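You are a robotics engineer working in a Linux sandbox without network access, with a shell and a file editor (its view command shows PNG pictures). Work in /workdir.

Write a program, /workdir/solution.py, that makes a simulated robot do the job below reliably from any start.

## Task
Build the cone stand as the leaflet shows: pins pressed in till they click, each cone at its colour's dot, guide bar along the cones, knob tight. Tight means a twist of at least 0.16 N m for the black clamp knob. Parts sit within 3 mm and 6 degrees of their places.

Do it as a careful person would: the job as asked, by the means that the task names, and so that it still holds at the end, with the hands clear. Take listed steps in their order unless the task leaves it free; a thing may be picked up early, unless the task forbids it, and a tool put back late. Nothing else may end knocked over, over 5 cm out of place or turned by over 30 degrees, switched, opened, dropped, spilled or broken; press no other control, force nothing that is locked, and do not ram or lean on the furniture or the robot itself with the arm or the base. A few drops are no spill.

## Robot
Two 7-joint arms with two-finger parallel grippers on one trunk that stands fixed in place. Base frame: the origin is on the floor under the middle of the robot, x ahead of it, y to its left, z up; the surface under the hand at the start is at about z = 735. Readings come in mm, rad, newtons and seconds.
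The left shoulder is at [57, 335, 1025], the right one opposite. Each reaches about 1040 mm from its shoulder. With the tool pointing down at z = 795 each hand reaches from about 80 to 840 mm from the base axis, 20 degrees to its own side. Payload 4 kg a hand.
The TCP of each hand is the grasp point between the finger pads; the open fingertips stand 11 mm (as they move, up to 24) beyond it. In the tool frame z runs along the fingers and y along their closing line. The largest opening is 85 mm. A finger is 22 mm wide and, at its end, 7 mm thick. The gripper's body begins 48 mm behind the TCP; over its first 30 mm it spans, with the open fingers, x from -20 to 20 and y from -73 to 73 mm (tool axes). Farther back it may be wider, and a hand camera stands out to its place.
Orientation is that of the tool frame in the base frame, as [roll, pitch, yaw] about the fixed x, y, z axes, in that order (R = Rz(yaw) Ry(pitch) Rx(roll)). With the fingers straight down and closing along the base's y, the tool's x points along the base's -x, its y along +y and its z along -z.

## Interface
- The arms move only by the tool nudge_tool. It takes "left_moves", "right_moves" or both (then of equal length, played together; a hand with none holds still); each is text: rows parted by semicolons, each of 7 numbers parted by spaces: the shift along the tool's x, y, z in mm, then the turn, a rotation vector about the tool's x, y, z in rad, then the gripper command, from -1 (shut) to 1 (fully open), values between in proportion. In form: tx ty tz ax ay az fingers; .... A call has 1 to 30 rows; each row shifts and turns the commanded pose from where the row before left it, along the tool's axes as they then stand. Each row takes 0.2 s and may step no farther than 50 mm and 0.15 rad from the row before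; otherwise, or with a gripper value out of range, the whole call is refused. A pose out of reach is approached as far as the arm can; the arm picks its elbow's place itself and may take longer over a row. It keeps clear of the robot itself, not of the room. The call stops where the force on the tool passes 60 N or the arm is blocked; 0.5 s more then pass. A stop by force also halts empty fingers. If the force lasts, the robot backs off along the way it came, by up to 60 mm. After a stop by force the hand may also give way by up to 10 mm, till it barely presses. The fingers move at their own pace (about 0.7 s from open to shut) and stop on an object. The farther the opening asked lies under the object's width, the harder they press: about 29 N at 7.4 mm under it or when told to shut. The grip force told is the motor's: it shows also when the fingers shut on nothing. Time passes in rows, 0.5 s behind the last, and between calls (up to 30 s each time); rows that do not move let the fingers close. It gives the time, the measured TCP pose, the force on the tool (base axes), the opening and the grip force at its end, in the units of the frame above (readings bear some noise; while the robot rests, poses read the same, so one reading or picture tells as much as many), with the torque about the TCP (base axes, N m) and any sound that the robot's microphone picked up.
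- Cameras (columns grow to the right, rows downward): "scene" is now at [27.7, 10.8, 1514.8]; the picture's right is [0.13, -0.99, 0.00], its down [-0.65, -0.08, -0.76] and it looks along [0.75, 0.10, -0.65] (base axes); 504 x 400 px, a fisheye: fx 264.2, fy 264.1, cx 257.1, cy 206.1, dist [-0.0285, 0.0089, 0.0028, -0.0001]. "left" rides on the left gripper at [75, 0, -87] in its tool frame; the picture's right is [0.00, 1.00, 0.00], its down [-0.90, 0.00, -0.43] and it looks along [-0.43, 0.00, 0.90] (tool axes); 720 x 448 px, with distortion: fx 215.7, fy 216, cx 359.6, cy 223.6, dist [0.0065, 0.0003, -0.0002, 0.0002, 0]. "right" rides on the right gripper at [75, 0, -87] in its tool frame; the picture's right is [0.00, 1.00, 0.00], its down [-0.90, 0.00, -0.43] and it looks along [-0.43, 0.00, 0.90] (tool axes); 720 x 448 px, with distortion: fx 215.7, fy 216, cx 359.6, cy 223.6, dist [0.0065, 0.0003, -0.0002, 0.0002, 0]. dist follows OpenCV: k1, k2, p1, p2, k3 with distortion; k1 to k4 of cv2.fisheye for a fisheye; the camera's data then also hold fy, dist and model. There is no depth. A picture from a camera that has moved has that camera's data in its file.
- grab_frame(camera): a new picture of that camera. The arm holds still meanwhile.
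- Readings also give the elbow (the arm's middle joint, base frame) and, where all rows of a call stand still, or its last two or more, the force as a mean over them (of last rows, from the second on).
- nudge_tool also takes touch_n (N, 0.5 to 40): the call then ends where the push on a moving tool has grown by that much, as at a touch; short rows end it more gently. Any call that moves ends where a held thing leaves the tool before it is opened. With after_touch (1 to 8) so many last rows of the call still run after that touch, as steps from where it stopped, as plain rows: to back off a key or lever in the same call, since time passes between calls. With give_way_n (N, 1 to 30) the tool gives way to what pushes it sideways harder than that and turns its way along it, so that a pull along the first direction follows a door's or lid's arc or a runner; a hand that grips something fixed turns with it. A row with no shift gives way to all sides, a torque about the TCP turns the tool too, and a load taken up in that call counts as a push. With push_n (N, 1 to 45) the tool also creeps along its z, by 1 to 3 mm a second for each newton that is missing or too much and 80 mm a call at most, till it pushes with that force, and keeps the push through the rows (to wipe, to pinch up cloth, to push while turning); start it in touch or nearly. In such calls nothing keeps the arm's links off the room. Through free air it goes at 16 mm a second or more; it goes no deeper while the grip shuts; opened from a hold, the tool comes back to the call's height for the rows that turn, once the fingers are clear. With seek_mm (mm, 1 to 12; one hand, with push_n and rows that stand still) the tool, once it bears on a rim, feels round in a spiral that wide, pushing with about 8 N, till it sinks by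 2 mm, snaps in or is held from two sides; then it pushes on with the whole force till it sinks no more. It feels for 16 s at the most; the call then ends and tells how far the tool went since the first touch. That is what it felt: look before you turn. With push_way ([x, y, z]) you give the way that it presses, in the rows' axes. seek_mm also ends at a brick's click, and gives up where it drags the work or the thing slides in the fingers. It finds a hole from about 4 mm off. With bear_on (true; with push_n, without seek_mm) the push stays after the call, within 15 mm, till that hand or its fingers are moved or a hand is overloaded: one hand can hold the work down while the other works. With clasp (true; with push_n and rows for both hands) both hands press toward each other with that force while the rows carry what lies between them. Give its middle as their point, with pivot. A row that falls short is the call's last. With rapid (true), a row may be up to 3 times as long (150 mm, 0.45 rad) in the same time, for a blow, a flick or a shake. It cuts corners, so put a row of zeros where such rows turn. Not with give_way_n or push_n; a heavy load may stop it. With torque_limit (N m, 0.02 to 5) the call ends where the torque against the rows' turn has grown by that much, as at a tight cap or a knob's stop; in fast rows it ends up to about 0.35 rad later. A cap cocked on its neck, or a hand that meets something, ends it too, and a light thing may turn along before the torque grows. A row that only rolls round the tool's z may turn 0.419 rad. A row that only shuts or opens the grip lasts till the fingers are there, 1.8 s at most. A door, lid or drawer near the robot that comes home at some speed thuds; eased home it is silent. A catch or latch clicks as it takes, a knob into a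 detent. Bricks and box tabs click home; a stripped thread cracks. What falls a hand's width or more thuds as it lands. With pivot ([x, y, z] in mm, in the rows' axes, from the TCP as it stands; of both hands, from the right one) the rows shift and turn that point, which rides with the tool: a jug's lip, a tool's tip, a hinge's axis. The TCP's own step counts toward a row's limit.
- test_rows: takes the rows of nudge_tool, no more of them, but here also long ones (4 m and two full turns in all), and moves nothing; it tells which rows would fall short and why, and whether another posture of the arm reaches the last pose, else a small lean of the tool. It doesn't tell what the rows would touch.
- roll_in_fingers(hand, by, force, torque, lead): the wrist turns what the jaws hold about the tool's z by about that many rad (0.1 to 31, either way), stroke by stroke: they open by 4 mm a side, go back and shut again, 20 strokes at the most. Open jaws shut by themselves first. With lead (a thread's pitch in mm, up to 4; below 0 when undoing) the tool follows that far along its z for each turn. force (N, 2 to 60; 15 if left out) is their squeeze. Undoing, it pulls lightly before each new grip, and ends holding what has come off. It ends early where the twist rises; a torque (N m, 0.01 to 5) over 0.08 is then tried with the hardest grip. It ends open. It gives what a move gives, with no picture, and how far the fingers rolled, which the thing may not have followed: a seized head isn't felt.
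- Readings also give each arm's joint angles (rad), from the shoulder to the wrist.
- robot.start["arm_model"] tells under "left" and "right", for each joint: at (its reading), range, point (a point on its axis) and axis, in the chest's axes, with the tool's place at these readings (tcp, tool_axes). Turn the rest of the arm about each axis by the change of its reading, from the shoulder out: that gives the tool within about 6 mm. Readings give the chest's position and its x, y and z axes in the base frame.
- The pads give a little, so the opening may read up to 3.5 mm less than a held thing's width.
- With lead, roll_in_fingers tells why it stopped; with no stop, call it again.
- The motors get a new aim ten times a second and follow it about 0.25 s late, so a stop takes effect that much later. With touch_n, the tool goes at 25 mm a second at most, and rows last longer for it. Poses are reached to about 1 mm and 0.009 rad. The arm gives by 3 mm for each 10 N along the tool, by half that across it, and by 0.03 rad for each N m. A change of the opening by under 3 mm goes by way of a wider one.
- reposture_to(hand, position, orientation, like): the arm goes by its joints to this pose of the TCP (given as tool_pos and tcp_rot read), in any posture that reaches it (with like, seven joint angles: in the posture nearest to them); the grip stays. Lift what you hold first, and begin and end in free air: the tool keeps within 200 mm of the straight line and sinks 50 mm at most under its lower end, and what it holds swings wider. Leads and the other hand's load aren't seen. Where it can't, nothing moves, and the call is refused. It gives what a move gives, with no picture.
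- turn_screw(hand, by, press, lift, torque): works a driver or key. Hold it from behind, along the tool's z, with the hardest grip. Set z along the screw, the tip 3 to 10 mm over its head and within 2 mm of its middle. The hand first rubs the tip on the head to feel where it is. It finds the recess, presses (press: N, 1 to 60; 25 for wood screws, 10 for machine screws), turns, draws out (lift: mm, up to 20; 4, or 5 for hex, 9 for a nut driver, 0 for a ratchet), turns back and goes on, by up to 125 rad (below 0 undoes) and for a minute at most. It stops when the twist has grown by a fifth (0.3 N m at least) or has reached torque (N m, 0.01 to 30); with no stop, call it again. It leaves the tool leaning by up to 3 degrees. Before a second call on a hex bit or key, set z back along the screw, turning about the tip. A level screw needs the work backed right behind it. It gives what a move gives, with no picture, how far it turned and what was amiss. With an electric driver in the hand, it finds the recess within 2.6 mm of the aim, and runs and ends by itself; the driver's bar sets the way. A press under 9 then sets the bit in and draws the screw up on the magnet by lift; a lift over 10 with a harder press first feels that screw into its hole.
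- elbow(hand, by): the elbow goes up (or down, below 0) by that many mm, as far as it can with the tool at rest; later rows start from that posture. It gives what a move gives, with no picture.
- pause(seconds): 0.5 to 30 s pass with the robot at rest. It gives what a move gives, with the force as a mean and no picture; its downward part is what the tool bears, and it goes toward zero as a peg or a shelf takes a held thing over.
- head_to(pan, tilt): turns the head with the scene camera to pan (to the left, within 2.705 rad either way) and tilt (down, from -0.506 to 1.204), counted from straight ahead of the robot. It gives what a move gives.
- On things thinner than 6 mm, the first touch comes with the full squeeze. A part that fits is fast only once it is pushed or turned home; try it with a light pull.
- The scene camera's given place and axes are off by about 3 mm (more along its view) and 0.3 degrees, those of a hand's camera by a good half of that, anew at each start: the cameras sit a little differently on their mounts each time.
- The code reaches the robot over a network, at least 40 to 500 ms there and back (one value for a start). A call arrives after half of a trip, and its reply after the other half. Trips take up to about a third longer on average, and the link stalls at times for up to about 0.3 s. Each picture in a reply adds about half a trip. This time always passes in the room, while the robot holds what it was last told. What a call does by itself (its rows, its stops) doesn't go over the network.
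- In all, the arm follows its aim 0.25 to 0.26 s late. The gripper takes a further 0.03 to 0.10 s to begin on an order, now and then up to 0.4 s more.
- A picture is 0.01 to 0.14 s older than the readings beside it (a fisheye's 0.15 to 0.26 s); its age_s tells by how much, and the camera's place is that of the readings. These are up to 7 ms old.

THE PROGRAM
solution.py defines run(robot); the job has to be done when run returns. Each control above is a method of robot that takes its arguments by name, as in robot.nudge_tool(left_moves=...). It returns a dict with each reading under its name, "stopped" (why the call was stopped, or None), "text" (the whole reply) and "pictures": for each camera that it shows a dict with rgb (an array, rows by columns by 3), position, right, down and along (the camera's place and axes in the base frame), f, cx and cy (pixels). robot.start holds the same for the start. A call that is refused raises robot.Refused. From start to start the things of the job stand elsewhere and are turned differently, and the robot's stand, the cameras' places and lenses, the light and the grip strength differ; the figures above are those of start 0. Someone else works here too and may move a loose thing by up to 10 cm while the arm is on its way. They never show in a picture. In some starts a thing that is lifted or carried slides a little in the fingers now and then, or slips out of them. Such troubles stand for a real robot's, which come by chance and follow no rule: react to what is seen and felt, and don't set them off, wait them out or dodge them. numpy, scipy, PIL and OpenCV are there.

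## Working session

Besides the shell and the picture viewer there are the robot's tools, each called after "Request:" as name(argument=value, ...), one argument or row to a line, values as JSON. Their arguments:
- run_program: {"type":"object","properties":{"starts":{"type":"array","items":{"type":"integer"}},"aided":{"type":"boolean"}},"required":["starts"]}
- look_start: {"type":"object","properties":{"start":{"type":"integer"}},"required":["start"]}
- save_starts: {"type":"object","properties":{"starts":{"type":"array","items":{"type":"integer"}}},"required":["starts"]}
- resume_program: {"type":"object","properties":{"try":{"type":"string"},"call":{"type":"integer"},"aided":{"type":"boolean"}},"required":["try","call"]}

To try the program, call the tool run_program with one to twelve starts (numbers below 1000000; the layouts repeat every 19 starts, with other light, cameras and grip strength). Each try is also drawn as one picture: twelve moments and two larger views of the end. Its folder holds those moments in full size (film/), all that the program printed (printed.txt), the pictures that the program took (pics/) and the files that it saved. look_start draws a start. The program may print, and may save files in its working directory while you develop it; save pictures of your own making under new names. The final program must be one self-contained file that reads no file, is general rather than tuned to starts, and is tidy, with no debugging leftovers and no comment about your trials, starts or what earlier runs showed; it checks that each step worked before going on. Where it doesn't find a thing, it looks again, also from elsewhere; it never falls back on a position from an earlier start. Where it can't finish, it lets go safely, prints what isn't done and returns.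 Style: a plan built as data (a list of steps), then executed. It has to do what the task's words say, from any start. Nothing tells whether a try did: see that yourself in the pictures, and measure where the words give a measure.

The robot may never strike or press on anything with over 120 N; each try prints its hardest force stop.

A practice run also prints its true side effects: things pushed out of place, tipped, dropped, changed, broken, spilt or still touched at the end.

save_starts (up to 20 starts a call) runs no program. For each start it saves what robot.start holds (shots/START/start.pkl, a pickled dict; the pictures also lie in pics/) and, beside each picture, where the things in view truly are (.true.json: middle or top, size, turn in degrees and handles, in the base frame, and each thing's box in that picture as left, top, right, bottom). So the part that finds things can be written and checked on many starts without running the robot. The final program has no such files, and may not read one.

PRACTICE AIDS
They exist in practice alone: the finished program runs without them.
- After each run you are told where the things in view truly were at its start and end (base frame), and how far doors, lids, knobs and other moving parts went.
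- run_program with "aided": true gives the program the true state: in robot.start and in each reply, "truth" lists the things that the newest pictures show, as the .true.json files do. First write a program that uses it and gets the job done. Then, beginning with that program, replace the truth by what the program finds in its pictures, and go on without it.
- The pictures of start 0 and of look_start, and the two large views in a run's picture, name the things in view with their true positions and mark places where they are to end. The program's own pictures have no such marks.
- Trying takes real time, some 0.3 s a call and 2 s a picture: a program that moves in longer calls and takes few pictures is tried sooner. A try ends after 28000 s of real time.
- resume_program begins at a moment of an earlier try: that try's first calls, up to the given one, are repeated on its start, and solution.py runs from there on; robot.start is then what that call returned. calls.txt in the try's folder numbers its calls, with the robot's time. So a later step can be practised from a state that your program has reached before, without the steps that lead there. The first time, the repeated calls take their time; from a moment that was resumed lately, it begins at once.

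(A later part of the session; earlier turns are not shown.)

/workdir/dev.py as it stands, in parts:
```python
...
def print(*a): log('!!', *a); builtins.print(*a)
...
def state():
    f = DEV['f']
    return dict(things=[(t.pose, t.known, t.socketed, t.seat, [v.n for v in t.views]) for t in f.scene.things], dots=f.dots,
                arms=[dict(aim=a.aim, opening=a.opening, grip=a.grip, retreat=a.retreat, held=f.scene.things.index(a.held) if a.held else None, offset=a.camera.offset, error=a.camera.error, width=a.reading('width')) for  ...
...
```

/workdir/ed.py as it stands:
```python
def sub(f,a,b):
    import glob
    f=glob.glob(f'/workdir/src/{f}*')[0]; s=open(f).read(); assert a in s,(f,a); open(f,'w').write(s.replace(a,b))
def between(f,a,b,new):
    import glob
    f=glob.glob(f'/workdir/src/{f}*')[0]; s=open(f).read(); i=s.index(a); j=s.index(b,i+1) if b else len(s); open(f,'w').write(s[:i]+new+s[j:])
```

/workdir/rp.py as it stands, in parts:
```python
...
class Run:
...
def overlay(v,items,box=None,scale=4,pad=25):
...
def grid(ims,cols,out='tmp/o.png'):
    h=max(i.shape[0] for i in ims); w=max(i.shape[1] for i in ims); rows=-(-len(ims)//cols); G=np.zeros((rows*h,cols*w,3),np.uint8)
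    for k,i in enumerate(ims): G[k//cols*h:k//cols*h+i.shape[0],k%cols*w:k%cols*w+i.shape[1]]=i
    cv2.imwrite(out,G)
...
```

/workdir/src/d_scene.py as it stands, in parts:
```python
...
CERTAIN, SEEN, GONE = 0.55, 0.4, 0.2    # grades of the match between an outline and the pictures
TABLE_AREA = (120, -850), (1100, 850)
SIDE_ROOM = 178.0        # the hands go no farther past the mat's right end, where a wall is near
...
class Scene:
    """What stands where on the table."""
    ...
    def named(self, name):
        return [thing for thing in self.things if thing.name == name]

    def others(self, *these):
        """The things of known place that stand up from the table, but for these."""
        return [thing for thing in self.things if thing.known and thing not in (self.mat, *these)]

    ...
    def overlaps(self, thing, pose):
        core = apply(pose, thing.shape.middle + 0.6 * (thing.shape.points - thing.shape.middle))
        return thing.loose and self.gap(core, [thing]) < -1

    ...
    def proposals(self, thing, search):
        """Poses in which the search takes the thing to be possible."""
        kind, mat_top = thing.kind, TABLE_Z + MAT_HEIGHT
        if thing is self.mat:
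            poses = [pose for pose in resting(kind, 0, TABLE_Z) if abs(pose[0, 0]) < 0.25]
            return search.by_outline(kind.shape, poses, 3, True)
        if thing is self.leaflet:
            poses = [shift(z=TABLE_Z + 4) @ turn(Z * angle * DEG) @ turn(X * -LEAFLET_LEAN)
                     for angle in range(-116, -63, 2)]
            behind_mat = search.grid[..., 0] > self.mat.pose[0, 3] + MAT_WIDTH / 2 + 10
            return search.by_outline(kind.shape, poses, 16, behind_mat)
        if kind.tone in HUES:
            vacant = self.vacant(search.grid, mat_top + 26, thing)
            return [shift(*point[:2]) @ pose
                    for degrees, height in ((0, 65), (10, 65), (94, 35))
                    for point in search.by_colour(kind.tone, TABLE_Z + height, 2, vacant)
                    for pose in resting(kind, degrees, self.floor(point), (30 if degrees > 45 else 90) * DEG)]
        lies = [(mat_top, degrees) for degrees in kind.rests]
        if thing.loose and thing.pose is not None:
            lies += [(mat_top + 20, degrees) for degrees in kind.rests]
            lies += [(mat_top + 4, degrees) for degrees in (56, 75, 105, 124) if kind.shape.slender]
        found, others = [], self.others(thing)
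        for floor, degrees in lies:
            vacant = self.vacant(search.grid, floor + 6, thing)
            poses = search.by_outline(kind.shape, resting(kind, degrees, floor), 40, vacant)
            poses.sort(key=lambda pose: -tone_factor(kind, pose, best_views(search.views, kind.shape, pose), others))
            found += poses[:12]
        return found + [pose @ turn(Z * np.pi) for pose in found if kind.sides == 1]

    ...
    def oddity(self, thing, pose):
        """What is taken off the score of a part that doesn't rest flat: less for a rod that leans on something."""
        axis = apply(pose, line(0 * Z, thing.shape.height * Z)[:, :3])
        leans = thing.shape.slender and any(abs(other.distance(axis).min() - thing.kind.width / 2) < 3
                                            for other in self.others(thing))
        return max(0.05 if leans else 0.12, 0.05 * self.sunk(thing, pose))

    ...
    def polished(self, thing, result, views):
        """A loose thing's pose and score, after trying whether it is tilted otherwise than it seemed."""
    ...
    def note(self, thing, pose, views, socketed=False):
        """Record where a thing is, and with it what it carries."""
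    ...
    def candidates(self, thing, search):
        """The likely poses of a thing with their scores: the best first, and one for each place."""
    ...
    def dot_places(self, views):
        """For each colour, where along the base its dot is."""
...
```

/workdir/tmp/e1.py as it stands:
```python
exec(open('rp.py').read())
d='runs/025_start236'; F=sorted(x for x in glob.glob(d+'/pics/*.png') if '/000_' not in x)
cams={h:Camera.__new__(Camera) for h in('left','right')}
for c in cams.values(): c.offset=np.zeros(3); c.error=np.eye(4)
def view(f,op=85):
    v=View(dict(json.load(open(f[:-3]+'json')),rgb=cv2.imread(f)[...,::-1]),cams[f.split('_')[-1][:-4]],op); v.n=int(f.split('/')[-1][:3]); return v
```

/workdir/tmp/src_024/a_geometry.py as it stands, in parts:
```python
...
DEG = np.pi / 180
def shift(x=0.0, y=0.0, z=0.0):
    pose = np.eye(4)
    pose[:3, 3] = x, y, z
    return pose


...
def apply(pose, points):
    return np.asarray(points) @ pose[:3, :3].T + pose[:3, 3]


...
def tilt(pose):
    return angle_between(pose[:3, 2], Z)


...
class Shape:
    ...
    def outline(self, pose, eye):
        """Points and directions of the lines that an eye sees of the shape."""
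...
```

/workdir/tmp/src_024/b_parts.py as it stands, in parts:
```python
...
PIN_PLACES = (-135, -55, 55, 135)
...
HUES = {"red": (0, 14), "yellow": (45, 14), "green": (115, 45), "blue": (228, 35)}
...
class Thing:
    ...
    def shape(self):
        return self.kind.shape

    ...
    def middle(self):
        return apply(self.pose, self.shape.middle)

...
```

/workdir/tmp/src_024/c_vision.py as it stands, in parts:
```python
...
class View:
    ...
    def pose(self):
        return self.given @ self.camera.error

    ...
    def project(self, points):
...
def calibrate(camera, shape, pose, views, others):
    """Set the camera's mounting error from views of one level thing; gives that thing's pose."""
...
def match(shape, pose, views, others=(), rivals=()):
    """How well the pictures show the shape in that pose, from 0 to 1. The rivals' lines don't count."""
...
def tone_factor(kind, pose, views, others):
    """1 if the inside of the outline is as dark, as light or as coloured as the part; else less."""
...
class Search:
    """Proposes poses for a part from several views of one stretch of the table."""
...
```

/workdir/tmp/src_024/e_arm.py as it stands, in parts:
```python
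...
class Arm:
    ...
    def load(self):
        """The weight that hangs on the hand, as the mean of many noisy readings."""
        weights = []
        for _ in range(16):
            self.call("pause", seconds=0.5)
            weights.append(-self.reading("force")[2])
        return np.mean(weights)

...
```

```bash
cd /workdir; cat src/c_vision.py
```

```text
# ---------------------------------------------------------------- pictures


def sample(image, pixels):
    """The image between its pixels; zero outside."""
    shape = pixels.shape[:-1] + image.shape[2:]
    if not pixels.size:
        return np.zeros(shape, image.dtype)
    grid = pixels.reshape(pixels.shape[0], -1, 2).astype(np.float32)
    return cv2.remap(image, grid, None, cv2.INTER_LINEAR).reshape(shape)


def edge_field(image, floor):
    """For each pixel, cos and sin of twice the angle of the edge's normal, faded where it is weak."""
    gx = cv2.Scharr(image, cv2.CV_32F, 1, 0, scale=1 / 32)
    gy = cv2.Scharr(image, cv2.CV_32F, 0, 1, scale=1 / 32)
    add = np.ones((1, 3))
    xx, yy, xy = (cv2.transform(a * b, add) for a, b in ((gx, gx), (gy, gy), (gx, gy)))
    return np.dstack([xx - yy, 2 * xy]) / (xx + yy + floor ** 2)[..., None]


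def doubled(normals):
    c, s = normals[..., 0], normals[..., 1]
    return np.stack([c * c - s * s, 2 * c * s], axis=-1)


def given_pose(picture):
    pose = shift(*picture["position"])
    axes = np.column_stack([picture[axis] for axis in ("right", "down", "along")])
    pose[:3, :3] = Rotation.from_matrix(axes).as_matrix()
    return pose


class Camera:
    """How a hand camera really sits, compared with what its pictures say."""

    def __init__(self, picture, tcp):
        self.offset = tcp - (given_pose(picture) @ inv(CAMERA_MOUNT))[:3, 3]
        self.error = np.eye(4)


class View:
    """One picture of a hand camera."""

    def __init__(self, picture, camera, opening):
        self.camera = camera
        self.given = shift(*camera.offset) @ given_pose(picture)
        self.tool = self.given @ inv(CAMERA_MOUNT)
        self.focal = np.array([picture["f"], picture.get("fy", picture["f"])])
        self.centre = np.array([picture["cx"], picture["cy"]])
        self.distortion = [float(k) for k in picture.get("dist", [0] * 5)]
        self.rgb = np.ascontiguousarray(picture["rgb"], np.uint8)
        self.clear = np.zeros(self.rgb.shape[:2], np.uint8)
        self.clear[3:-3, 3:-3] = 255
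        for x0, x1, outline in gripper_prisms(opening):
            self.cover(apply(self.tool, [(x, *yz) for x in (x0, x1 - 1.5) for yz in outline]))

    @property
    def pose(self):
        return self.given @ self.camera.error

    @property
    def eye(self):
        return self.pose[:3, 3]

    def project(self, points):
        q = apply(inv(self.pose).astype(points.dtype), points)
        depth = np.maximum(q[..., 2], 1)
        x, y = np.clip(q[..., 0] / depth, -4, 4), np.clip(q[..., 1] / depth, -4, 4)
        k1, k2, p1, p2, k3 = self.distortion
        r = x * x + y * y
        gain = 1 + r * (k1 + r * (k2 + r * k3)) + 2 * p1 * y + 2 * p2 * x
        return np.stack([x * gain + p2 * r, y * gain + p1 * r], axis=-1) * self.focal + self.centre

    def cover(self, points):
        """Leave out the part of the picture that these points span."""
        hull = cv2.convexHull(np.rint(self.project(points)).astype(np.int32))
        cv2.fillConvexPoly(self.clear, hull, 0)
        cv2.polylines(self.clear, [hull], True, 0, 4)

    def shows(self, pixels):
        return sample(self.clear, pixels) == 255

    def unhidden(self, points, others):
        """Which points have none of the other things between them and the camera."""
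        free = np.ones(len(points), bool)
        lengths = np.minimum.outer(norm(self.eye - points, axis=1), np.arange(3, 280, 6))
        rays = points[:, None] + unit(self.eye - points)[:, None] * lengths[..., None]
        for other in others:
            near = norm(rays[:, ::4] - other.middle, axis=2).min(axis=1) < other.shape.radius + 12
            if near.any():
                free[near] &= other.distance(rays[near]).min(axis=1) > 0.3
        return free

    def outline(self, shape, pose, others=()):
        """The points and directions of a shape's lines that show here, and their share of all."""
        points, ways = shape.outline(pose, self.eye)
        seen = self.shows(self.project(points))
        if seen.any():
            seen[seen] = self.unhidden(points[seen], others)
        return points[seen], ways[seen], seen.sum() / max(len(seen), 1)

    def across(self, points, ways):
        """The pixels of line points, and the lines' normals in the picture."""
        pixels = self.project(points)
        return pixels, unit(self.project(points + 0.2 * ways) - pixels)[..., ::-1] * (1, -1)

    def agreement(self, points, ways):
        """For each line point, from -1 to 1, how well an edge of the picture runs along it."""
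        pixels, normals = self.across(points, ways)
        return (sample(filtered(self)[1], pixels) * doubled(normals)).sum(axis=-1)

    def on_lines_of(self, points, ways, things):
        """Which line points the picture can't tell from the lines of these things."""
        (pixels, normals), shared = self.across(points, ways), np.zeros(len(points), bool)
        for thing in things:
            theirs, across = self.across(*thing.shape.outline(thing.pose, self.eye))
            offsets = pixels[:, None] - theirs
            shared |= ((abs((offsets * across).sum(axis=2)) < 2) & (norm(offsets, axis=2) < 20)
                       & (abs(normals @ across.T) > 0.97)).any(axis=1)
        return shared

    def edges_near(self, points, ways, reach):
        """For each line point: pixels to the nearest clear edge, a weight, and pixels per mm of shift."""
        pixels, normals = self.across(points, ways)
        slopes = np.column_stack([((self.project(points + 0.1 * axis) - pixels) * normals).sum(axis=1)
                                  for axis in (X, Y, Z)]) / 0.1
        span = np.clip(reach * np.median(norm(slopes, axis=1)), 1.5, 25)
        steps = np.arange(-np.ceil(span) - 1, np.ceil(span) + 1.1, 0.5)
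        track = pixels[:, None] + normals[:, None] * steps[:, None]
        along = normals[:, None, ::-1] * (1, -1)
        profile = sum(np.exp(sample(filtered(self)[0], track + k * along)) for k in (-1, 0, 1))
        profile /= profile.mean(axis=1, keepdims=True)
        rise = norm(profile[:, 2:] - profile[:, :-2], axis=2)
        before, here, after = rise[:, :-2], rise[:, 1:-1], rise[:, 2:]
        merit = (here >= before) * (here > after) * np.sqrt(here) * np.exp(-(steps[2:-2] / span) ** 2)
        best = np.arange(len(points)), merit.argmax(axis=1)
        before, here, after = before[best], here[best], after[best]
        between = np.clip(0.25 * (after - before) / (2 * here - before - after + 1e-9), -0.25, 0.25)
        weights = (merit[best] > 0) * here ** 2 / (here ** 2 + 0.05 ** 2)
        return steps[2:-2][best[1]] + between, weights, slopes


@lru_cache(maxsize=16)
def filtered(view):
    """A view's smoothed log picture and its edge field."""
    image = np.log(cv2.GaussianBlur(view.rgb.astype(np.float32), (0, 0), 0.7) + 25)
    return image, edge_field(image, 0.035)


def has_colour(rgb, colour, saturation=None):
    """Which pixels have the colour of that thread."""
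    hsv = cv2.cvtColor(np.float32(rgb).reshape(-1, 1, 3), cv2.COLOR_RGB2HSV).reshape(np.shape(rgb))
    hue, spread = HUES[colour]
    least = saturation or (0.58 if colour in ("red", "yellow") else 0.3)
    return (abs(wrapped(hsv[..., 0] - hue, 360)) < spread) & (hsv[..., 1] > least) & (hsv[..., 2] > 25)


# ---------------------------------------------------------------- fitting outlines


def freedom(shifts=(), turns=()):
    """The motions that a fit may make, each of about the size that is expected."""
    return np.array([[*v, 0, 0, 0] for v in shifts] + [[0, 0, 0, *v] for v in turns], float).T


SLIDING = freedom([10 * X, 10 * Y], [0.2 * Z])
SHIFTING = freedom([10 * X, 10 * Y, 6 * Z])
SOCKETED = freedom([1.5 * X, 1.5 * Y], [0.02 * Z])
SWAYING = freedom([0.2 * X, 0.2 * Y], [0.01 * X, 0.01 * Y, 0.03 * Z])
FREE = freedom([10 * X, 10 * Y, 6 * Z], [0.2 * X, 0.2 * Y, 0.2 * Z])


def motion(vector):
    return shift(*vector[:3]) @ turn(vector[3:])


def robust_step(slopes, offsets, weights, made, scale):
    """Least squares that plays down stray edges and keeps the sum of all steps near zero."""
    step = np.zeros(len(made))
    for width in (4 * scale, 2 * scale, scale, scale):
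        weighted = slopes.T * (weights / (1 + ((offsets - slopes @ step) / width) ** 2) ** 2)
        step = np.linalg.solve(weighted @ slopes + np.eye(len(made)), weighted @ offsets - made)
    return step


def fit(shape, pose, views, moves, others=(), reaches=(5, 3, 2, 1), pivot=None):
    """The pose near the given one in which the shape's lines lie on the pictures' edges."""
    pivot = shape.middle if pivot is None else pivot
    made = np.zeros(moves.shape[1])
    for reach in reaches:
        centre, rows = apply(pose, pivot), []
        for view in views:
            points, ways, _ = view.outline(shape, pose, others)
            if len(points) >= 6:
                offsets, weights, slopes = view.edges_near(points, ways, reach)
                slopes = np.hstack([slopes, np.cross(points - centre, slopes)]) @ moves
                rows.append((slopes, offsets, weights))
        if not rows:
            break
        step = robust_step(*map(np.concatenate, zip(*rows)), made, 0.6 + 0.25 * reach)
        made += step
        pose = about(centre, motion(moves @ step)) @ pose
    return pose


def calibrate(camera, shape, pose, views, others):
    """Set the camera's mounting error from views of one level thing; gives that thing's pose."""
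    play = freedom(2 * np.eye(3), 0.004 * np.eye(3))
    made = np.zeros(9)
    for reach in (7, 5, 4, 3, 2, 1, 1):
        centre, rows = apply(pose, shape.middle), []
        for view in views:
            points, ways, _ = view.outline(shape, pose, others)
            if len(points) >= 6:
                offsets, weights, slopes = view.edges_near(points, ways, reach)
                axes = view.pose[:3, :3]
                of_thing = np.hstack([slopes, np.cross(points - centre, slopes)]) @ SLIDING
                of_camera = -np.hstack([slopes @ axes, np.cross(points - view.eye, slopes) @ axes]) @ play
                rows.append((np.hstack([of_thing, of_camera]), offsets, weights))
        step = robust_step(*map(np.concatenate, zip(*rows)), made, 0.5 * reach)
        made += step
        pose = about(centre, motion(SLIDING @ step[:3])) @ pose
        camera.error = camera.error @ motion(play @ step[3:])
    return pose


def match(shape, pose, views, others=(), rivals=()):
    """How well the pictures show the shape in that pose, from 0 to 1. The rivals' lines don't count."""
    votes = [np.zeros(8)]
    for view in views:
        points, ways, _ = view.outline(shape, pose, others)
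        if len(points):
            votes.append(view.agreement(points, ways) * ~view.on_lines_of(points, ways, rivals))
    return float(np.concatenate(votes).mean())


def closeness(shape, pose, views, others=()):
    """A finer measure than the match, to choose among poses that all fit roughly."""
    votes = [np.zeros(8)]
    for view in views:
        points, ways, _ = view.outline(shape, pose, others)
        if len(points):
            offsets, weights, _ = view.edges_near(points, ways, 1)
            votes.append(weights / (1 + (offsets / 0.7) ** 2))
    return float(np.concatenate(votes).mean())


def held_pose(thing, view):
    """The pose of a part between the fingers: as before, unless it has plainly slid or swung."""
    shape, pivot = thing.shape, Z * thing.kind.hold
    x, y, z = view.tool[:3, :3].T
    slid = [shift(*way * unit(y * y[2] - Z)) @ thing.pose for way in np.arange(-6, 22, 1.5)]
    swung = [fit(shape, about(apply(pose, pivot), turn(swing * y)) @ pose, [view],
                 freedom([4 * x, y, 4 * z], [0.1 * y]), (), (4, 3, 2, 1, 1), pivot)
             for pose in slid[::4] for swing in (-0.5, -0.25, 0, 0.25, 0.5)]
    scores = [(match(shape, pose, [view]) - handicap, pose)
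              for handicap, poses in ((0, [thing.pose]), (0.12, slid), (0.28, swung)) for pose in poses]
    best = max(scores, key=itemgetter(0))[1]
    return thing.pose if alike(best, thing.pose, 2, 3 * DEG) else best


def best_views(views, shape, pose):
    """The views that show most of a shape, from nearest; more of them if it is very small or large."""
    count = 6 if shape.radius < 20 else 4 if shape.radius < 200 else 8
    points, middle = apply(pose, shape.points), apply(pose, shape.middle)
    worth = {view: view.shows(view.project(points)).mean() / norm(view.eye - middle) for view in views}
    return sorted((view for view in views if worth[view] > 0), key=worth.get, reverse=True)[:count]


def tone_factor(kind, pose, views, others):
    """1 if the inside of the outline is as dark, as light or as coloured as the part; else less."""
    if not kind.tone or kind.tone == "metal" and tilt(pose) < 45 * DEG:
        return 1.0
    skin = kind.shape.middle + 0.7 * (kind.shape.points - kind.shape.middle)
    skin, inside, around = apply(pose, skin), [], []
    halo = apply(pose, kind.shape.middle) + ring(kind.shape.radius + 15, 0)[:, :3]
    for view in views:
        for points, colours in ((skin, inside), (halo, around)):
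            pixels = view.project(points)
            colours.extend(sample(view.rgb, pixels)[view.shows(pixels) & view.unhidden(points, others)])
    if not inside or not around:
        return 0.0
    if kind.tone in HUES:
        return float(has_colour(np.array(inside), kind.tone).mean() > 0.3)
    colour = np.median(inside, axis=0)
    contrast = colour.mean() / np.median(around, axis=0).mean()
    grey = np.ptp(colour) < 0.36 * colour.max() + 4
    fits = {"dark": contrast < (0.85 if grey else 0.55), "light": grey and contrast > 0.75, "metal": grey}
    return 1.0 if fits[kind.tone] else 0.55


class Search:
    """Proposes poses for a part from several views of one stretch of the table."""

    def __init__(self, views, low, high, cell=2.0):
        self.views, self.low, self.cell = views, np.array(low[:2], float), cell
        self.grid = np.stack(np.meshgrid(np.arange(low[0], high[0], cell),
                                         np.arange(low[1], high[1], cell), [0.0]), -1)[:, :, 0]
        self.levels = {}

    def from_above(self, z):
        """For each view, where it shows the level plane at z, and how much that counts."""
        plane = np.float32(self.grid + Z * z)
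        for view in self.views:
            pixels = view.project(plane)
            ray = plane - np.float32(view.eye)
            steepness = ray[..., 2] ** 2 / (ray * ray).sum(axis=2)
            yield view, pixels, view.shows(pixels) * steepness ** 2

    def level(self, z):
        """The edges on which the views agree at that height."""
        if z not in self.levels:
            total, weights = 0, 0.15
            for view, pixels, weight in self.from_above(z):
                total += edge_field(sample(filtered(view)[0], pixels), 0.04) * weight[..., None]
                weights += weight
            self.levels[z] = cv2.split(cv2.GaussianBlur(total / weights[..., None], (0, 0), 0.7))
        return self.levels[z]

    def peaks(self, score, count, apart):
        size = 2 * int(apart / self.cell) + 1
        rows, columns = np.nonzero((score == cv2.dilate(score, np.ones((size, size)))) & (score > 0))
        order = np.argsort(-score[rows, columns])[:count]
        return list(zip(rows[order], columns[order]))

    def read_aside(self, image, way):
        """For each cell, the image's value that far from it."""
        matrix = np.column_stack([np.eye(2), np.rint(way[:2] / self.cell)])
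        return cv2.warpAffine(image, matrix, image.shape[::-1], flags=cv2.WARP_INVERSE_MAP)

    def by_outline(self, shape, poses, count, allowed):
        """The best places for a shape that has one of the given poses but for a level shift."""
        height, width = self.grid.shape[:2]
        best, which = np.zeros((height, width), np.float32), np.zeros((height, width), int)
        for index, pose in enumerate(poses):
            points, ways = shape.outline(pose, apply(pose, shape.middle) + 2000 * Z)
            level = abs(ways[:, 2]) < 0.7
            points, normals = points[level], doubled(unit(ways[level, 1::-1] * (1, -1)))
            score = np.zeros_like(best)
            for point, normal in zip(points, normals):
                i, j = np.rint(point[1::-1] / self.cell).astype(int)
                if abs(i) < height and abs(j) < width:
                    target = score[max(-i, 0):height - max(i, 0), max(-j, 0):width - max(j, 0)]
                    for part, factor in zip(self.level(4 * round(point[2] / 4)), normal):
                        source = part[max(i, 0):height + min(i, 0), max(j, 0):width + min(j, 0)]
                        cv2.scaleAdd(source, factor / len(points), target, target)
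            score -= sum(np.maximum(self.read_aside(score, way), 0) for way in shape.past_ends(pose)) / 2
            which[score > best] = index
            np.maximum(best, score, best)
        return [shift(*self.grid[at]) @ poses[which[at]]
                for at in self.peaks(best * allowed, count, 7)]

    def by_colour(self, colour, z, count, allowed):
        """Points at that height where the views agree on a patch of the colour."""
        total, weights = 0, 0.15
        for view, pixels, weight in self.from_above(z):
            total += has_colour(sample(view.rgb, pixels), colour) * np.sqrt(weight)
            weights += np.sqrt(weight)
        score = cv2.GaussianBlur(np.float32(total / weights) ** 2, (0, 0), 15 / self.cell)
        return [self.grid[at] + Z * z for at in self.peaks((score - 0.1) * allowed, count, 40)]


def resting(kind, degrees, floor, step=None):
    """Poses of a part that rests with that tilt on a level floor, its middle over the origin."""
    pose = turn(X * degrees * DEG) @ shift(*-kind.shape.middle)
    pose = shift(z=floor - apply(pose, kind.shape.points)[:, 2].min()) @ pose
    sides = kind.sides if degrees % 180 == 0 else 1
    if sides == 0:
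        return [pose]
    step = step or min(12 * DEG, 4 / kind.shape.radius)
    return [turn(Z * angle) @ pose for angle in np.arange(0, 2 * np.pi / sides, step)]
```

```bash
cd /workdir; cat src/f_planner.py; ls runs/025_start236 runs/023_start217; grep -n "" runs/025_start236/calls.txt | sed -n 505,545p | cut -c1-200
```

```text
# ---------------------------------------------------------------- grasps and routes

PITCHES = (0, 12, -12, 24, -24, 36, -36, 48, -48, 60, -60, 75, -75, 90, -90, 110, -110, 130, -130)
ROUGH_GRIPS = list(product((0, 8, -8, 20, -20), (0, 0.5, 0.75)))    # slanted, or off the usual place
PLAY, TIGHT_PLAY = 14.0, 5.0    # the fingers open this much wider than a part
CRUISE = 130.0       # least height over the table at which a hand or its load crosses it
EDGE_ROOM = 110.0    # a load is carried this far inside the mat's front edge, where it can be
HOVER = 20.0         # a part stops this far over the rim that it is to enter
REGRASP_COST = 8.0


@dataclass
class Grasp:
    """A pose of the tool on a part, and the pose in free air from which it is approached."""
    arm: Arm
    pose: np.ndarray
    hover: np.ndarray
    cost: float
    opening: float = FULL_OPENING


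@dataclass
class Move:
    """How a part is taken up, and where it is put down for a new grip, if it needs one."""
    cost: float
    grasp: Grasp
    stage: np.ndarray


class Planner:
    """Chooses hands, grasps and routes that are in reach and clear of the things."""

    def __init__(self, scene, arms):
        self.scene, self.arms = scene, arms

    def berth(self, arm):
        """The spot over which a hand waits while the other works."""
        mat = self.scene.mat
        aside = max(arm.sign * mat.pose[1, 3] + 135, 0) if mat.known else 0
        return arm.shoulder[:2] + (max(300 - 0.45 * aside, 170), arm.sign * aside)

    def trespasses(self, arm, pose):
        """Whether the hand or the wrist would come too near to the waiting arm."""
        ends = apply(pose, [0 * Z, -HAND * Z])[:, :2]
        return any(norm(ends - self.berth(other), axis=1).min() < 230 for other in self.arms if other is not arm)

    def tool_on(self, kind, pose, pitch=0, roll=0):
        """The tool's pose on a part, the fingertips just clear of the floor; None if they miss it."""
        tip = fingertip(kind.width)
        tool = (pose @ shift(z=kind.hold) @ turn(Y * (pitch * DEG + np.pi))
                @ turn(X * roll * DEG) @ shift(z=kind.depth - tip))
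        if tool[2, 2] > 0.1 or abs(tool[2, 1]) > 0.36:
            return None
        tips = apply(tool, corners(22, kind.width, tip) + corners(22, kind.width + 14, tip)
                     + corners(22, kind.width + PLAY + 16, fingertip(kind.width + PLAY)))
        tool = shift(z=max((self.scene.floor(tips) + 1.8 - tips[:, 2]).max(), 0)) @ tool
        x, y, z = apply(inv(tool) @ pose, Z * kind.hold)
        return tool @ shift(y=y) if z < tip - 2 and abs(x) < 9 else None

    def rated(self, thing, tool, lift, arms):
        """The grasp for each arm that can bring the tool there from above."""
        way = unit(Z - tool[:3, 1] * tool[2, 1])
        hover = shift(*way * lift) @ tool
        grasps = []
        for arm in arms:
            postures = [arm.posture(tool), arm.posture(hover)]
            if any(joints is None or abs(joints[4]) > 1.4 for joints in postures) or self.trespasses(arm, hover):
                continue
            strain = max(arm.span(hover) - 700, 0) / 8 + 4 * max(abs(postures[0][6]) - 2.4, 0)
            above = arm.posture(shift(z=max(TABLE_Z + CRUISE + 40 - hover[2, 3], 30)) @ hover)
            strain += 20 * (above is not None and abs(above[4] - postures[0][4]) > 1.4)    # the wrist flips over
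            strain += 15 * sum(alike(hover, barred, 25, 20 * DEG) for barred in arm.barred)
            grasps.append(Grasp(arm, tool, hover, strain + 0.1 * abs(postures[0][6])))
        if not grasps:
            return []
        opening = thing.kind.width + PLAY
        cost = self.crowding(thing, tool, way * lift, opening)
        if cost > 8:
            tight = thing.kind.width + TIGHT_PLAY
            cost, opening = min((cost, opening), (self.crowding(thing, tool, way * lift, tight) + 6, tight))
        cost += 5 * angle_between(tool[:3, 2], -Z) ** 2
        return [replace(grasp, cost=grasp.cost + cost, opening=opening) for grasp in grasps if cost < np.inf]

    def crowding(self, thing, tool, way, opening):
        """A cost for how near the hand comes to other things as it rises that way; endless if it hits one."""
        hand = apply(tool, gripper_points(round(opening)))
        if not self.scene.in_bounds(hand) or hand[norm(hand - tool[:3, 3], axis=1) > 70, 2].min() < TABLE_Z + 12:
            return np.inf
        gap = 14.0
        for rise in np.arange(0, norm(way), 15):
            gap = min(gap, self.scene.gap(hand + unit(way) * rise, [thing]))
            if gap < 0.5:
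                return np.inf
        return (14 - gap) ** 2 / 10

    def options(self, thing, pose, lift, grips=((0, 0),)):
        """The best grasp of a thing in that pose, for each arm and pitch that has one."""
        best = {}
        if self.scene.covering(thing, pose):
            return best
        pose = levelled(thing.kind, pose)
        leeway = 72 * X if thing.name == "bar" else -thing.kind.hold * Z
        for pitch, spin, (roll, off) in product(PITCHES, thing.kind.spins(), grips):
            tool = self.tool_on(thing.kind, pose @ turn(Z * spin) @ shift(*off * leeway), pitch, roll)
            for grasp in self.rated(thing, tool, lift, self.arms) if tool is not None else ():
                grasp.cost += abs(pitch) / 30 + abs(roll) / 2 + 6 * off
                if grasp.cost < best.setdefault((grasp.arm, pitch), grasp).cost:
                    best[grasp.arm, pitch] = grasp
        return best

    def stages(self, thing, tilts=()):
        """Poses in which a thing can be put down on the mat: as it rests, or with one of these tilts."""
        poses = [shift(*spot[:2]) @ pose for spot in self.scene.free_spots(thing, 4)
                 for degrees in thing.kind.rests + tilts if degrees < 180
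                 for pose in resting(thing.kind, degrees, spot[2], 45 * DEG)]
        return [pose for pose in poses if self.scene.gap(apply(pose, thing.shape.points), [thing]) > 10]

    def first_move(self, thing, goal):
        """The cheapest way to bring a thing to the goal or, with no goal, out of the way."""
        starts = self.options(thing, thing.pose, approach(thing))
        ends = {} if goal is None else self.options(thing, goal, thing.kind.entry + HOVER)
        moves = [link(starts, ends)]
        if thing.name == "knob" and tilt(thing.pose) > 10 * DEG:
            moves[0].cost += 10 * REGRASP_COST    # so short a part is gripped crookedly unless it stands
        if moves[0].cost < min(cheapest(starts), REGRASP_COST) + cheapest(ends) + REGRASP_COST:
            return moves[0]
        if cheapest(starts) > REGRASP_COST and not thing.socketed:
            starts = self.options(thing, thing.pose, approach(thing), ROUGH_GRIPS)
        stages = [pose for pose in self.stages(thing) if goal is not None or apart(pose, thing.pose)[0] > 160]
        options = [self.options(thing, pose, 30) for pose in stages]
        onward = [0 if goal is None else REGRASP_COST + link(there, ends).cost for there in options]
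        links = np.array([[REGRASP_COST + link(a, b).cost for b in options] for a in options])
        for _ in range(2):
            onward = [min(rest, *(row + onward)) for rest, row in zip(onward, links)]
        for pose, there, rest in zip(stages, options, onward):
            moves.append(link(starts, there, pose))
            moves[-1].cost += rest
        return min(moves, key=attrgetter("cost"))

    def next_to_move(self, spare, goal):
        """The handiest spare part and the goal, or else a thing that is in the way and no goal, or None."""
        spare = sorted(spare, key=lambda thing: norm(thing.middle - goal[:3, 3]))
        costs = {}
        for thing in spare:
            costs[thing] = self.first_move(thing, goal).cost
            if costs[thing] < REGRASP_COST / 2:
                break
        if min(costs.values()) < np.inf:
            return min(costs, key=costs.get), goal
        places = np.vstack([apply(pose, spare[0].shape.points) for pose in [goal] + [t.pose for t in spare]])
        gaps = {other: other.distance(places).min() for other in self.scene.others() if other.loose}
        for other in sorted(gaps, key=lambda other: gaps[other] + 100 * (other in spare)):
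            if gaps[other] < 100 and not other.socketed and self.first_move(other, None).grasp:
                return other, None
        return None

    def from_above(self, thing, poses):
        """The best grasp along a part's axis, in any of these poses."""
        tools = [self.tool_on(thing.kind, pose @ turn(Z * spin)) for pose in poses for spin in thing.kind.spins()]
        grasps = [grasp for tool in tools if tool is not None
                  for grasp in self.rated(thing, tool, approach(thing), self.arms)]
        if not grasps:
            raise Trouble(f"the {thing.name} can't be reached from above")
        return min(grasps, key=attrgetter("cost"))

    def resting_place(self, arm):
        """Where the hand can best lay down what it holds. A rod held by its end is laid aslant."""
        for tilts in ((), (65,), (50,)):
            choices = [(self.delivery(arm, pose, 30), pose) for pose in self.stages(arm.held, tilts)]
            choices = [(grasp.cost + 10 * tilt(pose), pose) for grasp, pose in choices if grasp]
            if choices:
                return min(choices, key=itemgetter(0))[1]
        raise Trouble(f"there is no room to lay the {arm.held.name} down")

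    def delivery(self, arm, goal, lift):
        """The best pose of the hand that puts its part, as it is held, at the goal."""
        thing = arm.held
        goal = levelled(thing.kind, goal)
        grasps = [grasp for spin in thing.kind.spins()
                  for grasp in self.rated(thing, goal @ turn(Z * spin) @ inv(arm.grip), lift, [arm])]
        return min(grasps, key=lambda grasp: grasp.cost + min(apart(arm.aim, grasp.pose)[1] * 3, 0.7), default=None)

    def slack(self, arm, stops):
        """By how much the hand keeps more room than it needs on its way through these poses."""
        if any(arm.posture(stop) is None for stop in stops[1:]):
            return -np.inf
        body, ignored = arm.body(), [arm.held]
        ends = [(stop[:2, 3], self.scene.gap(apply(stop, body), ignored) - 3) for stop in (stops[0], stops[-1])]
        least = np.inf
        for a, b in pairwise(stops):
            path = arm.path(a, b)
            for count, pose in enumerate(path, 1):
                straight = shift(*(b - a)[:3, 3] * count / len(path)) @ a
                points = apply(pose, body)
                if apart(pose, straight)[0] > 120 or not self.scene.in_bounds(points + (5, 5, 0)):
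                    return -np.inf
                wanted = min(18, *(gap + 0.15 * norm(pose[:2, 3] - place) for place, gap in ends))
                least = min(least, self.scene.gap(points, ignored) - wanted)
        return least

    def turning_places(self, arm, spot, poses):
        """Poses high over a spot with the wrist rolled as in the given ones; there it has room to roll."""
        there = arm.posture(arm.within_reach(shift(*spot, TABLE_Z + 320) @ turn(Z * np.pi) @ DOWN))
        return [arm.pose_at([*there[:6], joints[6]]) for joints in map(arm.posture, poses) if joints is not None]

    def take_offs(self, arm, height):
        """Poses to which the hand may rise. A load had better move away from the table's edge meanwhile."""
        edge = self.scene.mat.pose[0, 3] - MAT_WIDTH / 2 if arm.held else -np.inf
        inward = min(edge + EDGE_ROOM - arm.aim[0, 3], 1.5 * lacking(arm, arm.aim, height))
        return [raised(arm, shift(x) @ arm.aim, height) for x in ([inward, 0] if inward > 10 else [0])]

    def route(self, arm, goal):
        """Poses through which the hand gets to the goal: up, across and down, by a detour if need be."""
        routes, detours = [], (None, self.berth(arm), arm.shoulder[:2] + (400, 0))
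        nearby = alike(shift(z=(goal - arm.aim)[2, 3]) @ arm.aim, goal, 45, 25 * DEG)
        heights = [0] * nearby + [CRUISE + extra for extra in range(0, 180, 25)][::-1 if arm.strayed() else 1]
        rises = [(height, first) for height in heights for first in self.take_offs(arm, height)]
        for spot, (height, first) in product(detours, rises):
            last = raised(arm, goal, height)
            bends = [first, last] if spot is None else [first, *self.turning_places(arm, spot, [first, last]), last]
            stops = [arm.aim]
            for stop in [first] + [pose for a, b in pairwise(bends) for pose in (*between(arm, a, b, height), b)]:
                if not alike(stop, stops[-1], 4, DEG) and not alike(stop, goal, 4, DEG):
                    stops.append(stop)
            routes.append((self.slack(arm, stops + [goal]), stops[1:] + [goal]))
            if routes[-1][0] >= 0:
                break
        slack, stops = max(routes, key=itemgetter(0))
        if slack < -6:
            raise Trouble(f"the {arm.side} hand has no free way")
        return stops

    def vantage(self, arm, spot, height, yaw):
        """A free pose that looks down on a spot, turned near to that yaw without a long roll of the wrist."""
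        roll, spot = arm.reading("joint angles")[6], np.maximum(spot[:2], self.scene.bounds() + 120)
        for lift in (0, 50, 100, 150):
            choices = []
            for change in np.arange(-180, 180, 15) * DEG:
                pose = arm.within_reach(shift(*spot, TABLE_Z + height + lift) @ turn(Z * (yaw + change)) @ DOWN)
                joints, points = arm.posture(pose), apply(pose, arm.body())
                if joints is not None and self.scene.in_bounds(points) and self.scene.gap(points, [arm.held]) > 22:
                    choices.append((abs(change) + 0.7 * (abs(joints[6] - roll) > 4), pose))
            if choices:
                return min(choices, key=itemgetter(0))[1]
        raise Trouble(f"the {arm.side} hand can't get a view from there")


def cheapest(options):
    return min((grasp.cost for grasp in options.values()), default=np.inf)


def link(starts, ends, stage=None):
    """The cheapest grip that suits both ends of a move."""
    moves = [Move(grasp.cost + ends[key].cost, grasp, stage) for key, grasp in starts.items() if key in ends]
    return min(moves, key=attrgetter("cost"), default=Move(np.inf, None, None))


def lacking(arm, pose, height):
    """How far the hand or its load hangs below that height over the table."""
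    return max(TABLE_Z + height - apply(pose, arm.body())[:, 2].min(), 0)


def swung_up(arm, joints, height):
    """The pose of these joint angles, lifted by the shoulder till nothing hangs below that height."""
    while lacking(arm, arm.pose_at(joints), height) and joints[1] > -1:
        joints[1] -= 0.02
    return arm.pose_at(joints)


def raised(arm, pose, height):
    """The pose lifted to that height: straight up if the arm can."""
    above, joints = arm.within_reach(shift(z=lacking(arm, pose, height)) @ pose), arm.posture(pose)
    if arm.posture(above) is not None:
        return above
    return arm.eased(above) if joints is None else swung_up(arm, joints, height)


def between(arm, first, last, height):
    """Poses that part a long move of the joints into short ones, none below that height."""
    start, end = arm.posture(first), arm.posture(last)
    if start is None or end is None:
        return []
    count = int(abs(end - start)[:6].max() / 0.8)
    return [swung_up(arm, joints, height) for joints in np.linspace(start, end, count + 2)[1:-1]]


def levelled(kind, pose):
    """The same look of a round part, with its x axis level."""
    if kind.sides:
        return pose
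    axis = pose[:3, 2] if tilt(pose) > DEG else X
    return kind.spun_like(pose, turn(Z * np.arctan2(axis[0], -axis[1])) @ turn(X * tilt(pose)))


def approach(thing):
    """From how far above its grasp the hand looks at a thing and comes down on it."""
    grip_z = apply(thing.pose, Z * thing.kind.hold)[2]
    return apply(thing.pose, thing.shape.points)[:, 2].max() - grip_z + thing.kind.depth + 22


runs/023_start217:
calls.txt
film
film.png
log.txt
pics
printed.txt
rec.pkl
solution.py

runs/025_start236:
calls.txt
film
film.png
pics
printed.txt
solution.py
505:505 1465.6 s grab_frame
506:506 1479.5 s reposture_to
507:507 1479.7 s grab_frame
508:508 1482.0 s reposture_to
509:509 1482.2 s grab_frame
510:510 1494.5 s reposture_to
511:511 1494.7 s grab_frame
512:512 1536.1 s reposture_to
513:513 1537.2 s reposture_to
514:514 1537.3 s grab_frame
515:515 1538.6 s reposture_to
516:516 1552.7 s reposture_to
517:517 1553.8 s reposture_to
518:518 1554.0 s grab_frame
519:519 1555.2 s reposture_to
520:520 1560.6 s reposture_to
521:521 1561.7 s reposture_to
522:522 1561.8 s grab_frame
523:523 1591.5 s reposture_to
524:524 1601.3 s reposture_to
525:525 1602.3 s reposture_to
526:526 1602.6 s grab_frame
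527:527 1603.8 s reposture_to
528:528 1618.0 s reposture_to
529:529 1619.0 s reposture_to
530:530 1619.2 s grab_frame
531:531 1620.5 s reposture_to
532:532 1625.8 s reposture_to
533:533 1626.8 s reposture_to
534:534 1627.0 s grab_frame
535:535 1658.1 s reposture_to
536:536 1668.0 s reposture_to
537:537 1668.9 s reposture_to
538:538 1669.2 s grab_frame
539:539 1670.2 s reposture_to
540:540 1684.4 s reposture_to
541:541 1685.4 s reposture_to
542:542 1685.6 s grab_frame
543:543 1686.7 s reposture_to
544:544 1692.0 s reposture_to
545:545 1693.0 s reposture_to
```

```bash
cd /workdir; cat > tmp/e2.py <<'EOF'
exec(open('tmp/e1.py').read())
byn={int(f.split('/')[-1][:3]):f for f in F}
def scene236():
    R=Run('023_start217'); n=max(R.looks); sc,_=R.state(n)
    V=[view(byn[k]) for k in sorted(byn)[:16]]
    dots=sc.dot_places(V)
    for name,h in (('pin',6),('pad',20),('insert',32)):
        for t,x in zip(sc.named(name),PIN_PLACES):
            t.seat=shift(x,0,h); t.pose=sc.base.pose@t.seat; t.known=True; t.socketed=False
    for c in HUES:
        t=sc.named(c+' cone')[0]; t.seat=shift(dots[c],0,32); t.pose=sc.base.pose@t.seat; t.known=True
    own=[v for v in V if v.camera is cams['right']][2:]
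    p=calibrate(cams['right'],sc.base.shape,sc.base.pose,own[2:],())
    sc.note(sc.base,p,own)
    m=sc.named('lower mast')[0]; m.known=False; m.socketed=False
    return sc,m
EOF
cat > tmp/e3.py <<'EOF'
exec(open('tmp/e2.py').read())
sc,m=scene236()
print(sc.base.pose, cams['right'].error[:3,3])
print([(k,byn[k][-9:-4],view(byn[k]).tool[:3,3].round().tolist()) for k in sorted(byn) if 480<k<560])
pickle.dump((sc.things and [(t.pose,t.known,t.socketed,t.seat) for t in sc.things],cams['right'].error),open('tmp/s236.pkl','wb'))
EOF
python - < tmp/e3.py; nproc
```

```text
[[ -0.    1.    0.  540.5]
 [ -1.   -0.    0.   40.3]
 [  0.    0.    1.  741. ]
 [  0.    0.    0.    1. ]] [1.2 1.3 0.9]
[(481, 'right', [552.0, -137.0, 885.0]), (483, 'right', [426.0, -94.0, 1001.0]), (485, 'right', [556.0, -74.0, 1001.0]), (487, 'right', [566.0, -345.0, 1001.0]), (490, 'right', [595.0, -462.0, 1000.0]), (492, 'right', [456.0, -463.0, 1001.0]), (494, 'right', [426.0, -334.0, 1000.0]), (499, '_left', [426.0, 165.0, 1000.0]), (501, '_left', [555.0, 145.0, 1000.0]), (503, '_left', [565.0, 416.0, 999.0]), (505, '_left', [595.0, 535.0, 1000.0]), (507, '_left', [454.0, 536.0, 1000.0]), (509, '_left', [425.0, 405.0, 1000.0]), (514, 'right', [238.0, -54.0, 899.0]), (516, 'right', [273.0, -18.0, 899.0]), (518, 'right', [309.0, -54.0, 899.0]), (520, 'right', [448.0, -189.0, 956.0]), (522, 'right', [549.0, -119.0, 955.0]), (524, 'right', [448.0, -50.0, 956.0]), (527, 'right', [473.0, -141.0, 879.0]), (531, 'right', [509.0, -106.0, 879.0]), (535, 'right', [544.0, -140.0, 879.0]), (538, 'right', [425.0, -94.0, 1000.0]), (540, 'right', [556.0, -74.0, 1000.0]), (542, 'right', [566.0, -345.0, 1001.0]), (544, 'right', [595.0, -462.0, 1001.0]), (546, 'right', [456.0, -462.0, 1001.0]), (549, 'right', [426.0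, -335.0, 1000.0]), (553, '_left', [425.0, 165.0, 1000.0]), (555, '_left', [555.0, 146.0, 1000.0]), (557, '_left', [565.0, 416.0, 1000.0]), (559, '_left', [594.0, 535.0, 1000.0])]
2
```

```bash
cd /workdir; cat >> tmp/e2.py <<'EOF'
def load236():
    st,err=pickle.load(open('tmp/s236.pkl','rb')); sc=Scene(); cams['right'].error=err
    for t,(p,k,s,seat) in zip(sc.things,st): t.pose,t.known,t.socketed,t.seat=p,k,s,seat
    return sc,sc.named('lower mast')[0]
def desc(t,p,s): return f"{apply(p,t.shape.middle).round()}t{tilt(p)/DEG:.0f}/{s:.2f}"
EOF
cat > tmp/e4.py <<'EOF'
exec(open('tmp/e2.py').read())
sc,m=load236()
print([(k,view(byn[k]).tool[:3,3].round().tolist()) for k in sorted(byn) if 425<k<482])
spot=np.array([500,-141,788.])
ims=[]
for ns in ((520,522,524),(527,531,535)):
    V=[view(byn[k]) for k in ns]; t0=time.time()
    S=Search(V,spot-110,spot+110)
    C=sc.candidates(m,S); print(ns,[desc(m,*c) for c in C[:4]],time.time()-t0)
    Pd=[sc.polished(m,c,V) for c in C[:2]]; print('   ',[desc(m,*c) for c in Pd],time.time()-t0)
    for p,s in Pd[:1]:
        o=sc.others(m)
        print('   match',[round(match(m.shape,p,[v],o),2) for v in V],'tone',tone_factor(m.kind,p,V,o),'odd',sc.oddity(m,p),'share',[round(v.outline(m.shape,p,o)[2],2) for v in V], sc.overlaps(m,p))
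        ims+=[overlay(v,[(m.shape,p)],scale=3) for v in V]
grid(ims,3)
EOF
python - < tmp/e4.py
```

```text
[(427, [734.0, 338.0, 830.0]), (431, [735.0, 322.0, 769.0]), (441, [529.0, -95.0, 895.0]), (443, [529.0, -95.0, 907.0]), (447, [529.0, -95.0, 907.0]), (456, [366.0, -252.0, 905.0]), (458, [366.0, -251.0, 850.0]), (466, [449.0, -189.0, 956.0]), (468, [548.0, -120.0, 955.0]), (470, [448.0, -50.0, 956.0]), (473, [482.0, -137.0, 885.0]), (477, [517.0, -101.0, 885.0]), (481, [552.0, -137.0, 885.0])]
(520, 522, 524) ['[ 504. -139.  780.]t50/0.31', '[ 492. -142.  803.]t5/0.25', '[ 401. -188.  801.]t4/0.24', '[ 533. -149.  768.]t79/0.21'] 22.037869691848755
    ['[ 500. -140.  788.]t35/0.57', '[ 507. -135.  791.]t145/0.35'] 36.28548455238342
   match [0.56, 0.67, 0.58] tone 1.0 odd 0.05 share [np.float64(1.0), np.float64(0.95), np.float64(0.96)] False
(527, 531, 535) ['[596. -54. 802.]t0/0.32', '[596. -96. 803.]t4/0.31', '[ 416. -192.  751.]t90/0.23'] 18.382094860076904
    ['[596. -54. 802.]t0/0.32', '[ 596. -102.  795.]t8/0.32'] 29.743008852005005
   match [-0.04, 0.32, 0.3] tone 1.0 odd 0.05 share [np.float64(0.01), np.float64(1.0), np.float64(0.7)] False
```

View /workdir/tmp/o.png

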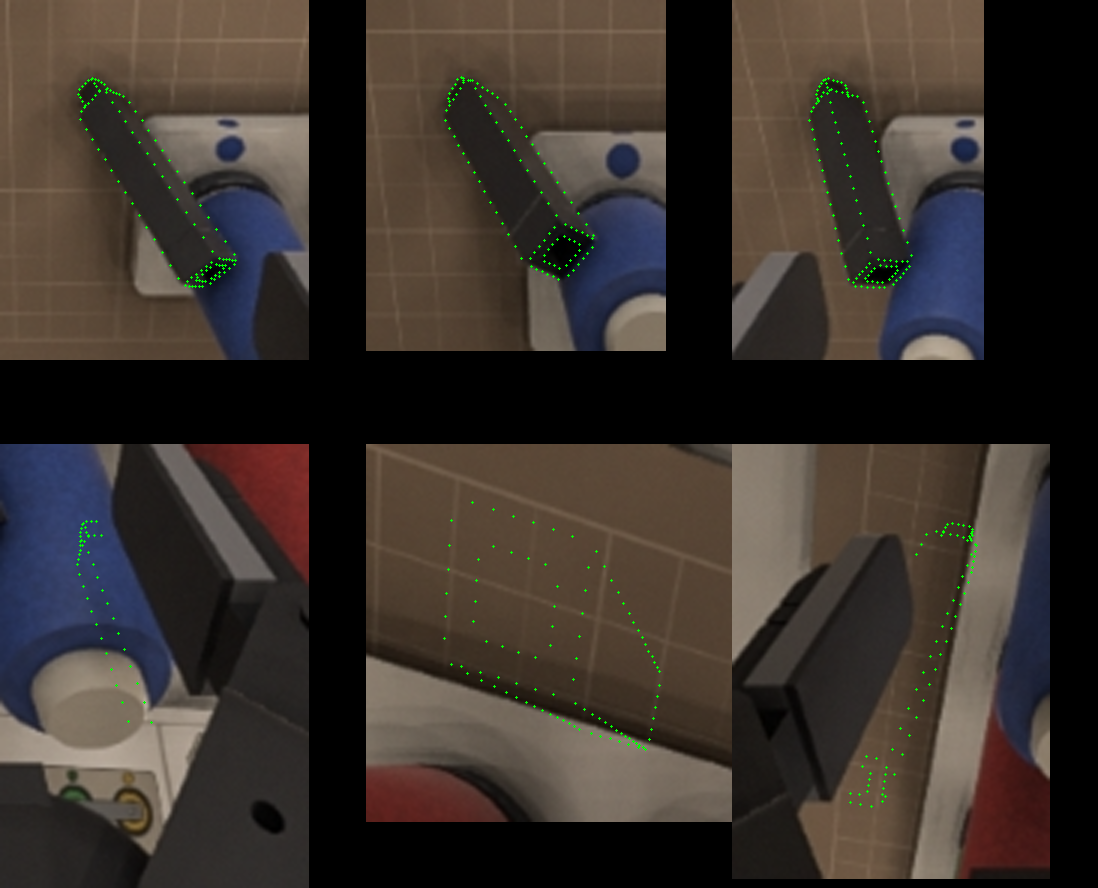

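```bash
cd /workdir; python - <<'EOF'
from ed import *
sub('d_',"for degrees in (56, 75, 105, 124) if","for degrees in LEANS if")
sub('d_',"TABLE_AREA = ","LEANS = (20, 37, 56, 75, 105, 124, 143, 160)    # tilts, in degrees, of a rod that has fallen against something\nTABLE_AREA = ")
EOF
cat > tmp/e4.py <<'EOF'
exec(open('tmp/e2.py').read())
cv2.setNumThreads(1)
sc,m=load236()
spot=np.array([500,-141,788.])
ims=[]
for ns,r in (((466,468,470),254),((473,477,481),110),((520,522,524),254),((527,531,535),110),((612,616,620),110))[int(sys.argv[1])::2]:
    V=[view(byn[k]) for k in ns]; t0=time.time()
    S=Search(V,spot-r,spot+r)
    C=sc.candidates(m,S); print(ns,[desc(m,*c) for c in C[:4]],round(time.time()-t0))
    Pd=[sc.polished(m,c,V) for c in C[:2]]; print('   ',[desc(m,*c) for c in Pd],round(time.time()-t0),flush=True)
EOF
python - 0 < tmp/e4.py > tmp/o0.txt & python - 1 < tmp/e4.py > tmp/o1.txt; wait; cat tmp/o0.txt tmp/o1.txt
```

```text
(466, 468, 470) ['[ 286. -182.  794.]t18/0.70', '[ 500. -140.  788.]t35/0.58', '[ 290. -116.  791.]t146/0.27', '[ 519. -140.  770.]t90/0.23'] 25
    ['[ 286. -182.  794.]t18/0.70', '[ 500. -140.  788.]t35/0.58'] 29
(520, 522, 524) ['[ 286. -183.  794.]t18/0.66', '[ 500. -140.  788.]t35/0.57', '[ 289. -146.  791.]t146/0.29', '[ 289. -117.  791.]t145/0.28'] 24
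    ['[ 286. -183.  794.]t18/0.66', '[ 500. -140.  788.]t35/0.57'] 28
(612, 616, 620) ['[594. -75. 803.]t5/0.45', '[594. -53. 817.]t1/0.22'] 27
    ['[594. -75. 803.]t5/0.45', '[597. -44. 826.]t14/0.17'] 38
(473, 477, 481) ['[598. -86. 795.]t0/0.36', '[598. -62. 809.]t0/0.31', '[ 506. -139.  790.]t43/0.23', '[ 405. -203.  765.]t75/0.23'] 25
    ['[598. -86. 795.]t0/0.36', '[598. -84. 795.]t0/0.37'] 36
(527, 531, 535) ['[ 501. -140.  788.]t35/0.56', '[596. -54. 802.]t0/0.32', '[596. -96. 803.]t4/0.31', '[ 416. -192.  751.]t90/0.23'] 25
    ['[ 501. -140.  788.]t35/0.57', '[596. -54. 802.]t0/0.32'] 33
```

```bash
cd /workdir; cat > tmp/e5.py <<'EOF'
exec(open('tmp/e2.py').read())
sc,m=load236()
for t in sc.things:
    if t.seat is None: print(t.name,t.known,t.pose is not None and t.middle.round())
ims=[]
for k in (466,470,473,477,481,616):
    v=view(byn[k]); im=overlay(v,[(t.shape,t.pose) for t in sc.named('upper mast')+[sc.holder]],(0,0,720,448),1)
    for p in ((286,-182,794),(594,-75,803)):
        cv2.circle(im,tuple(np.rint(v.project(np.array([p],float))[0]).astype(int).tolist()),6,(0,0,255),1)
    ims.append(im)
grid(ims,2)
EOF
python - < tmp/e5.py
```

```text
base True [541.  40. 751.]
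mat True [465.  37. 738.]
leaflet True [802.  60. 868.]
rack True [360. 135. 751.]
holder True [ 365. -225.  752.]
lower mast False [ 365. -252.  804.]
upper mast True [ 366. -198.  806.]
bar True [334. 418. 747.]
knob True [ 305. -318.  750.]
```

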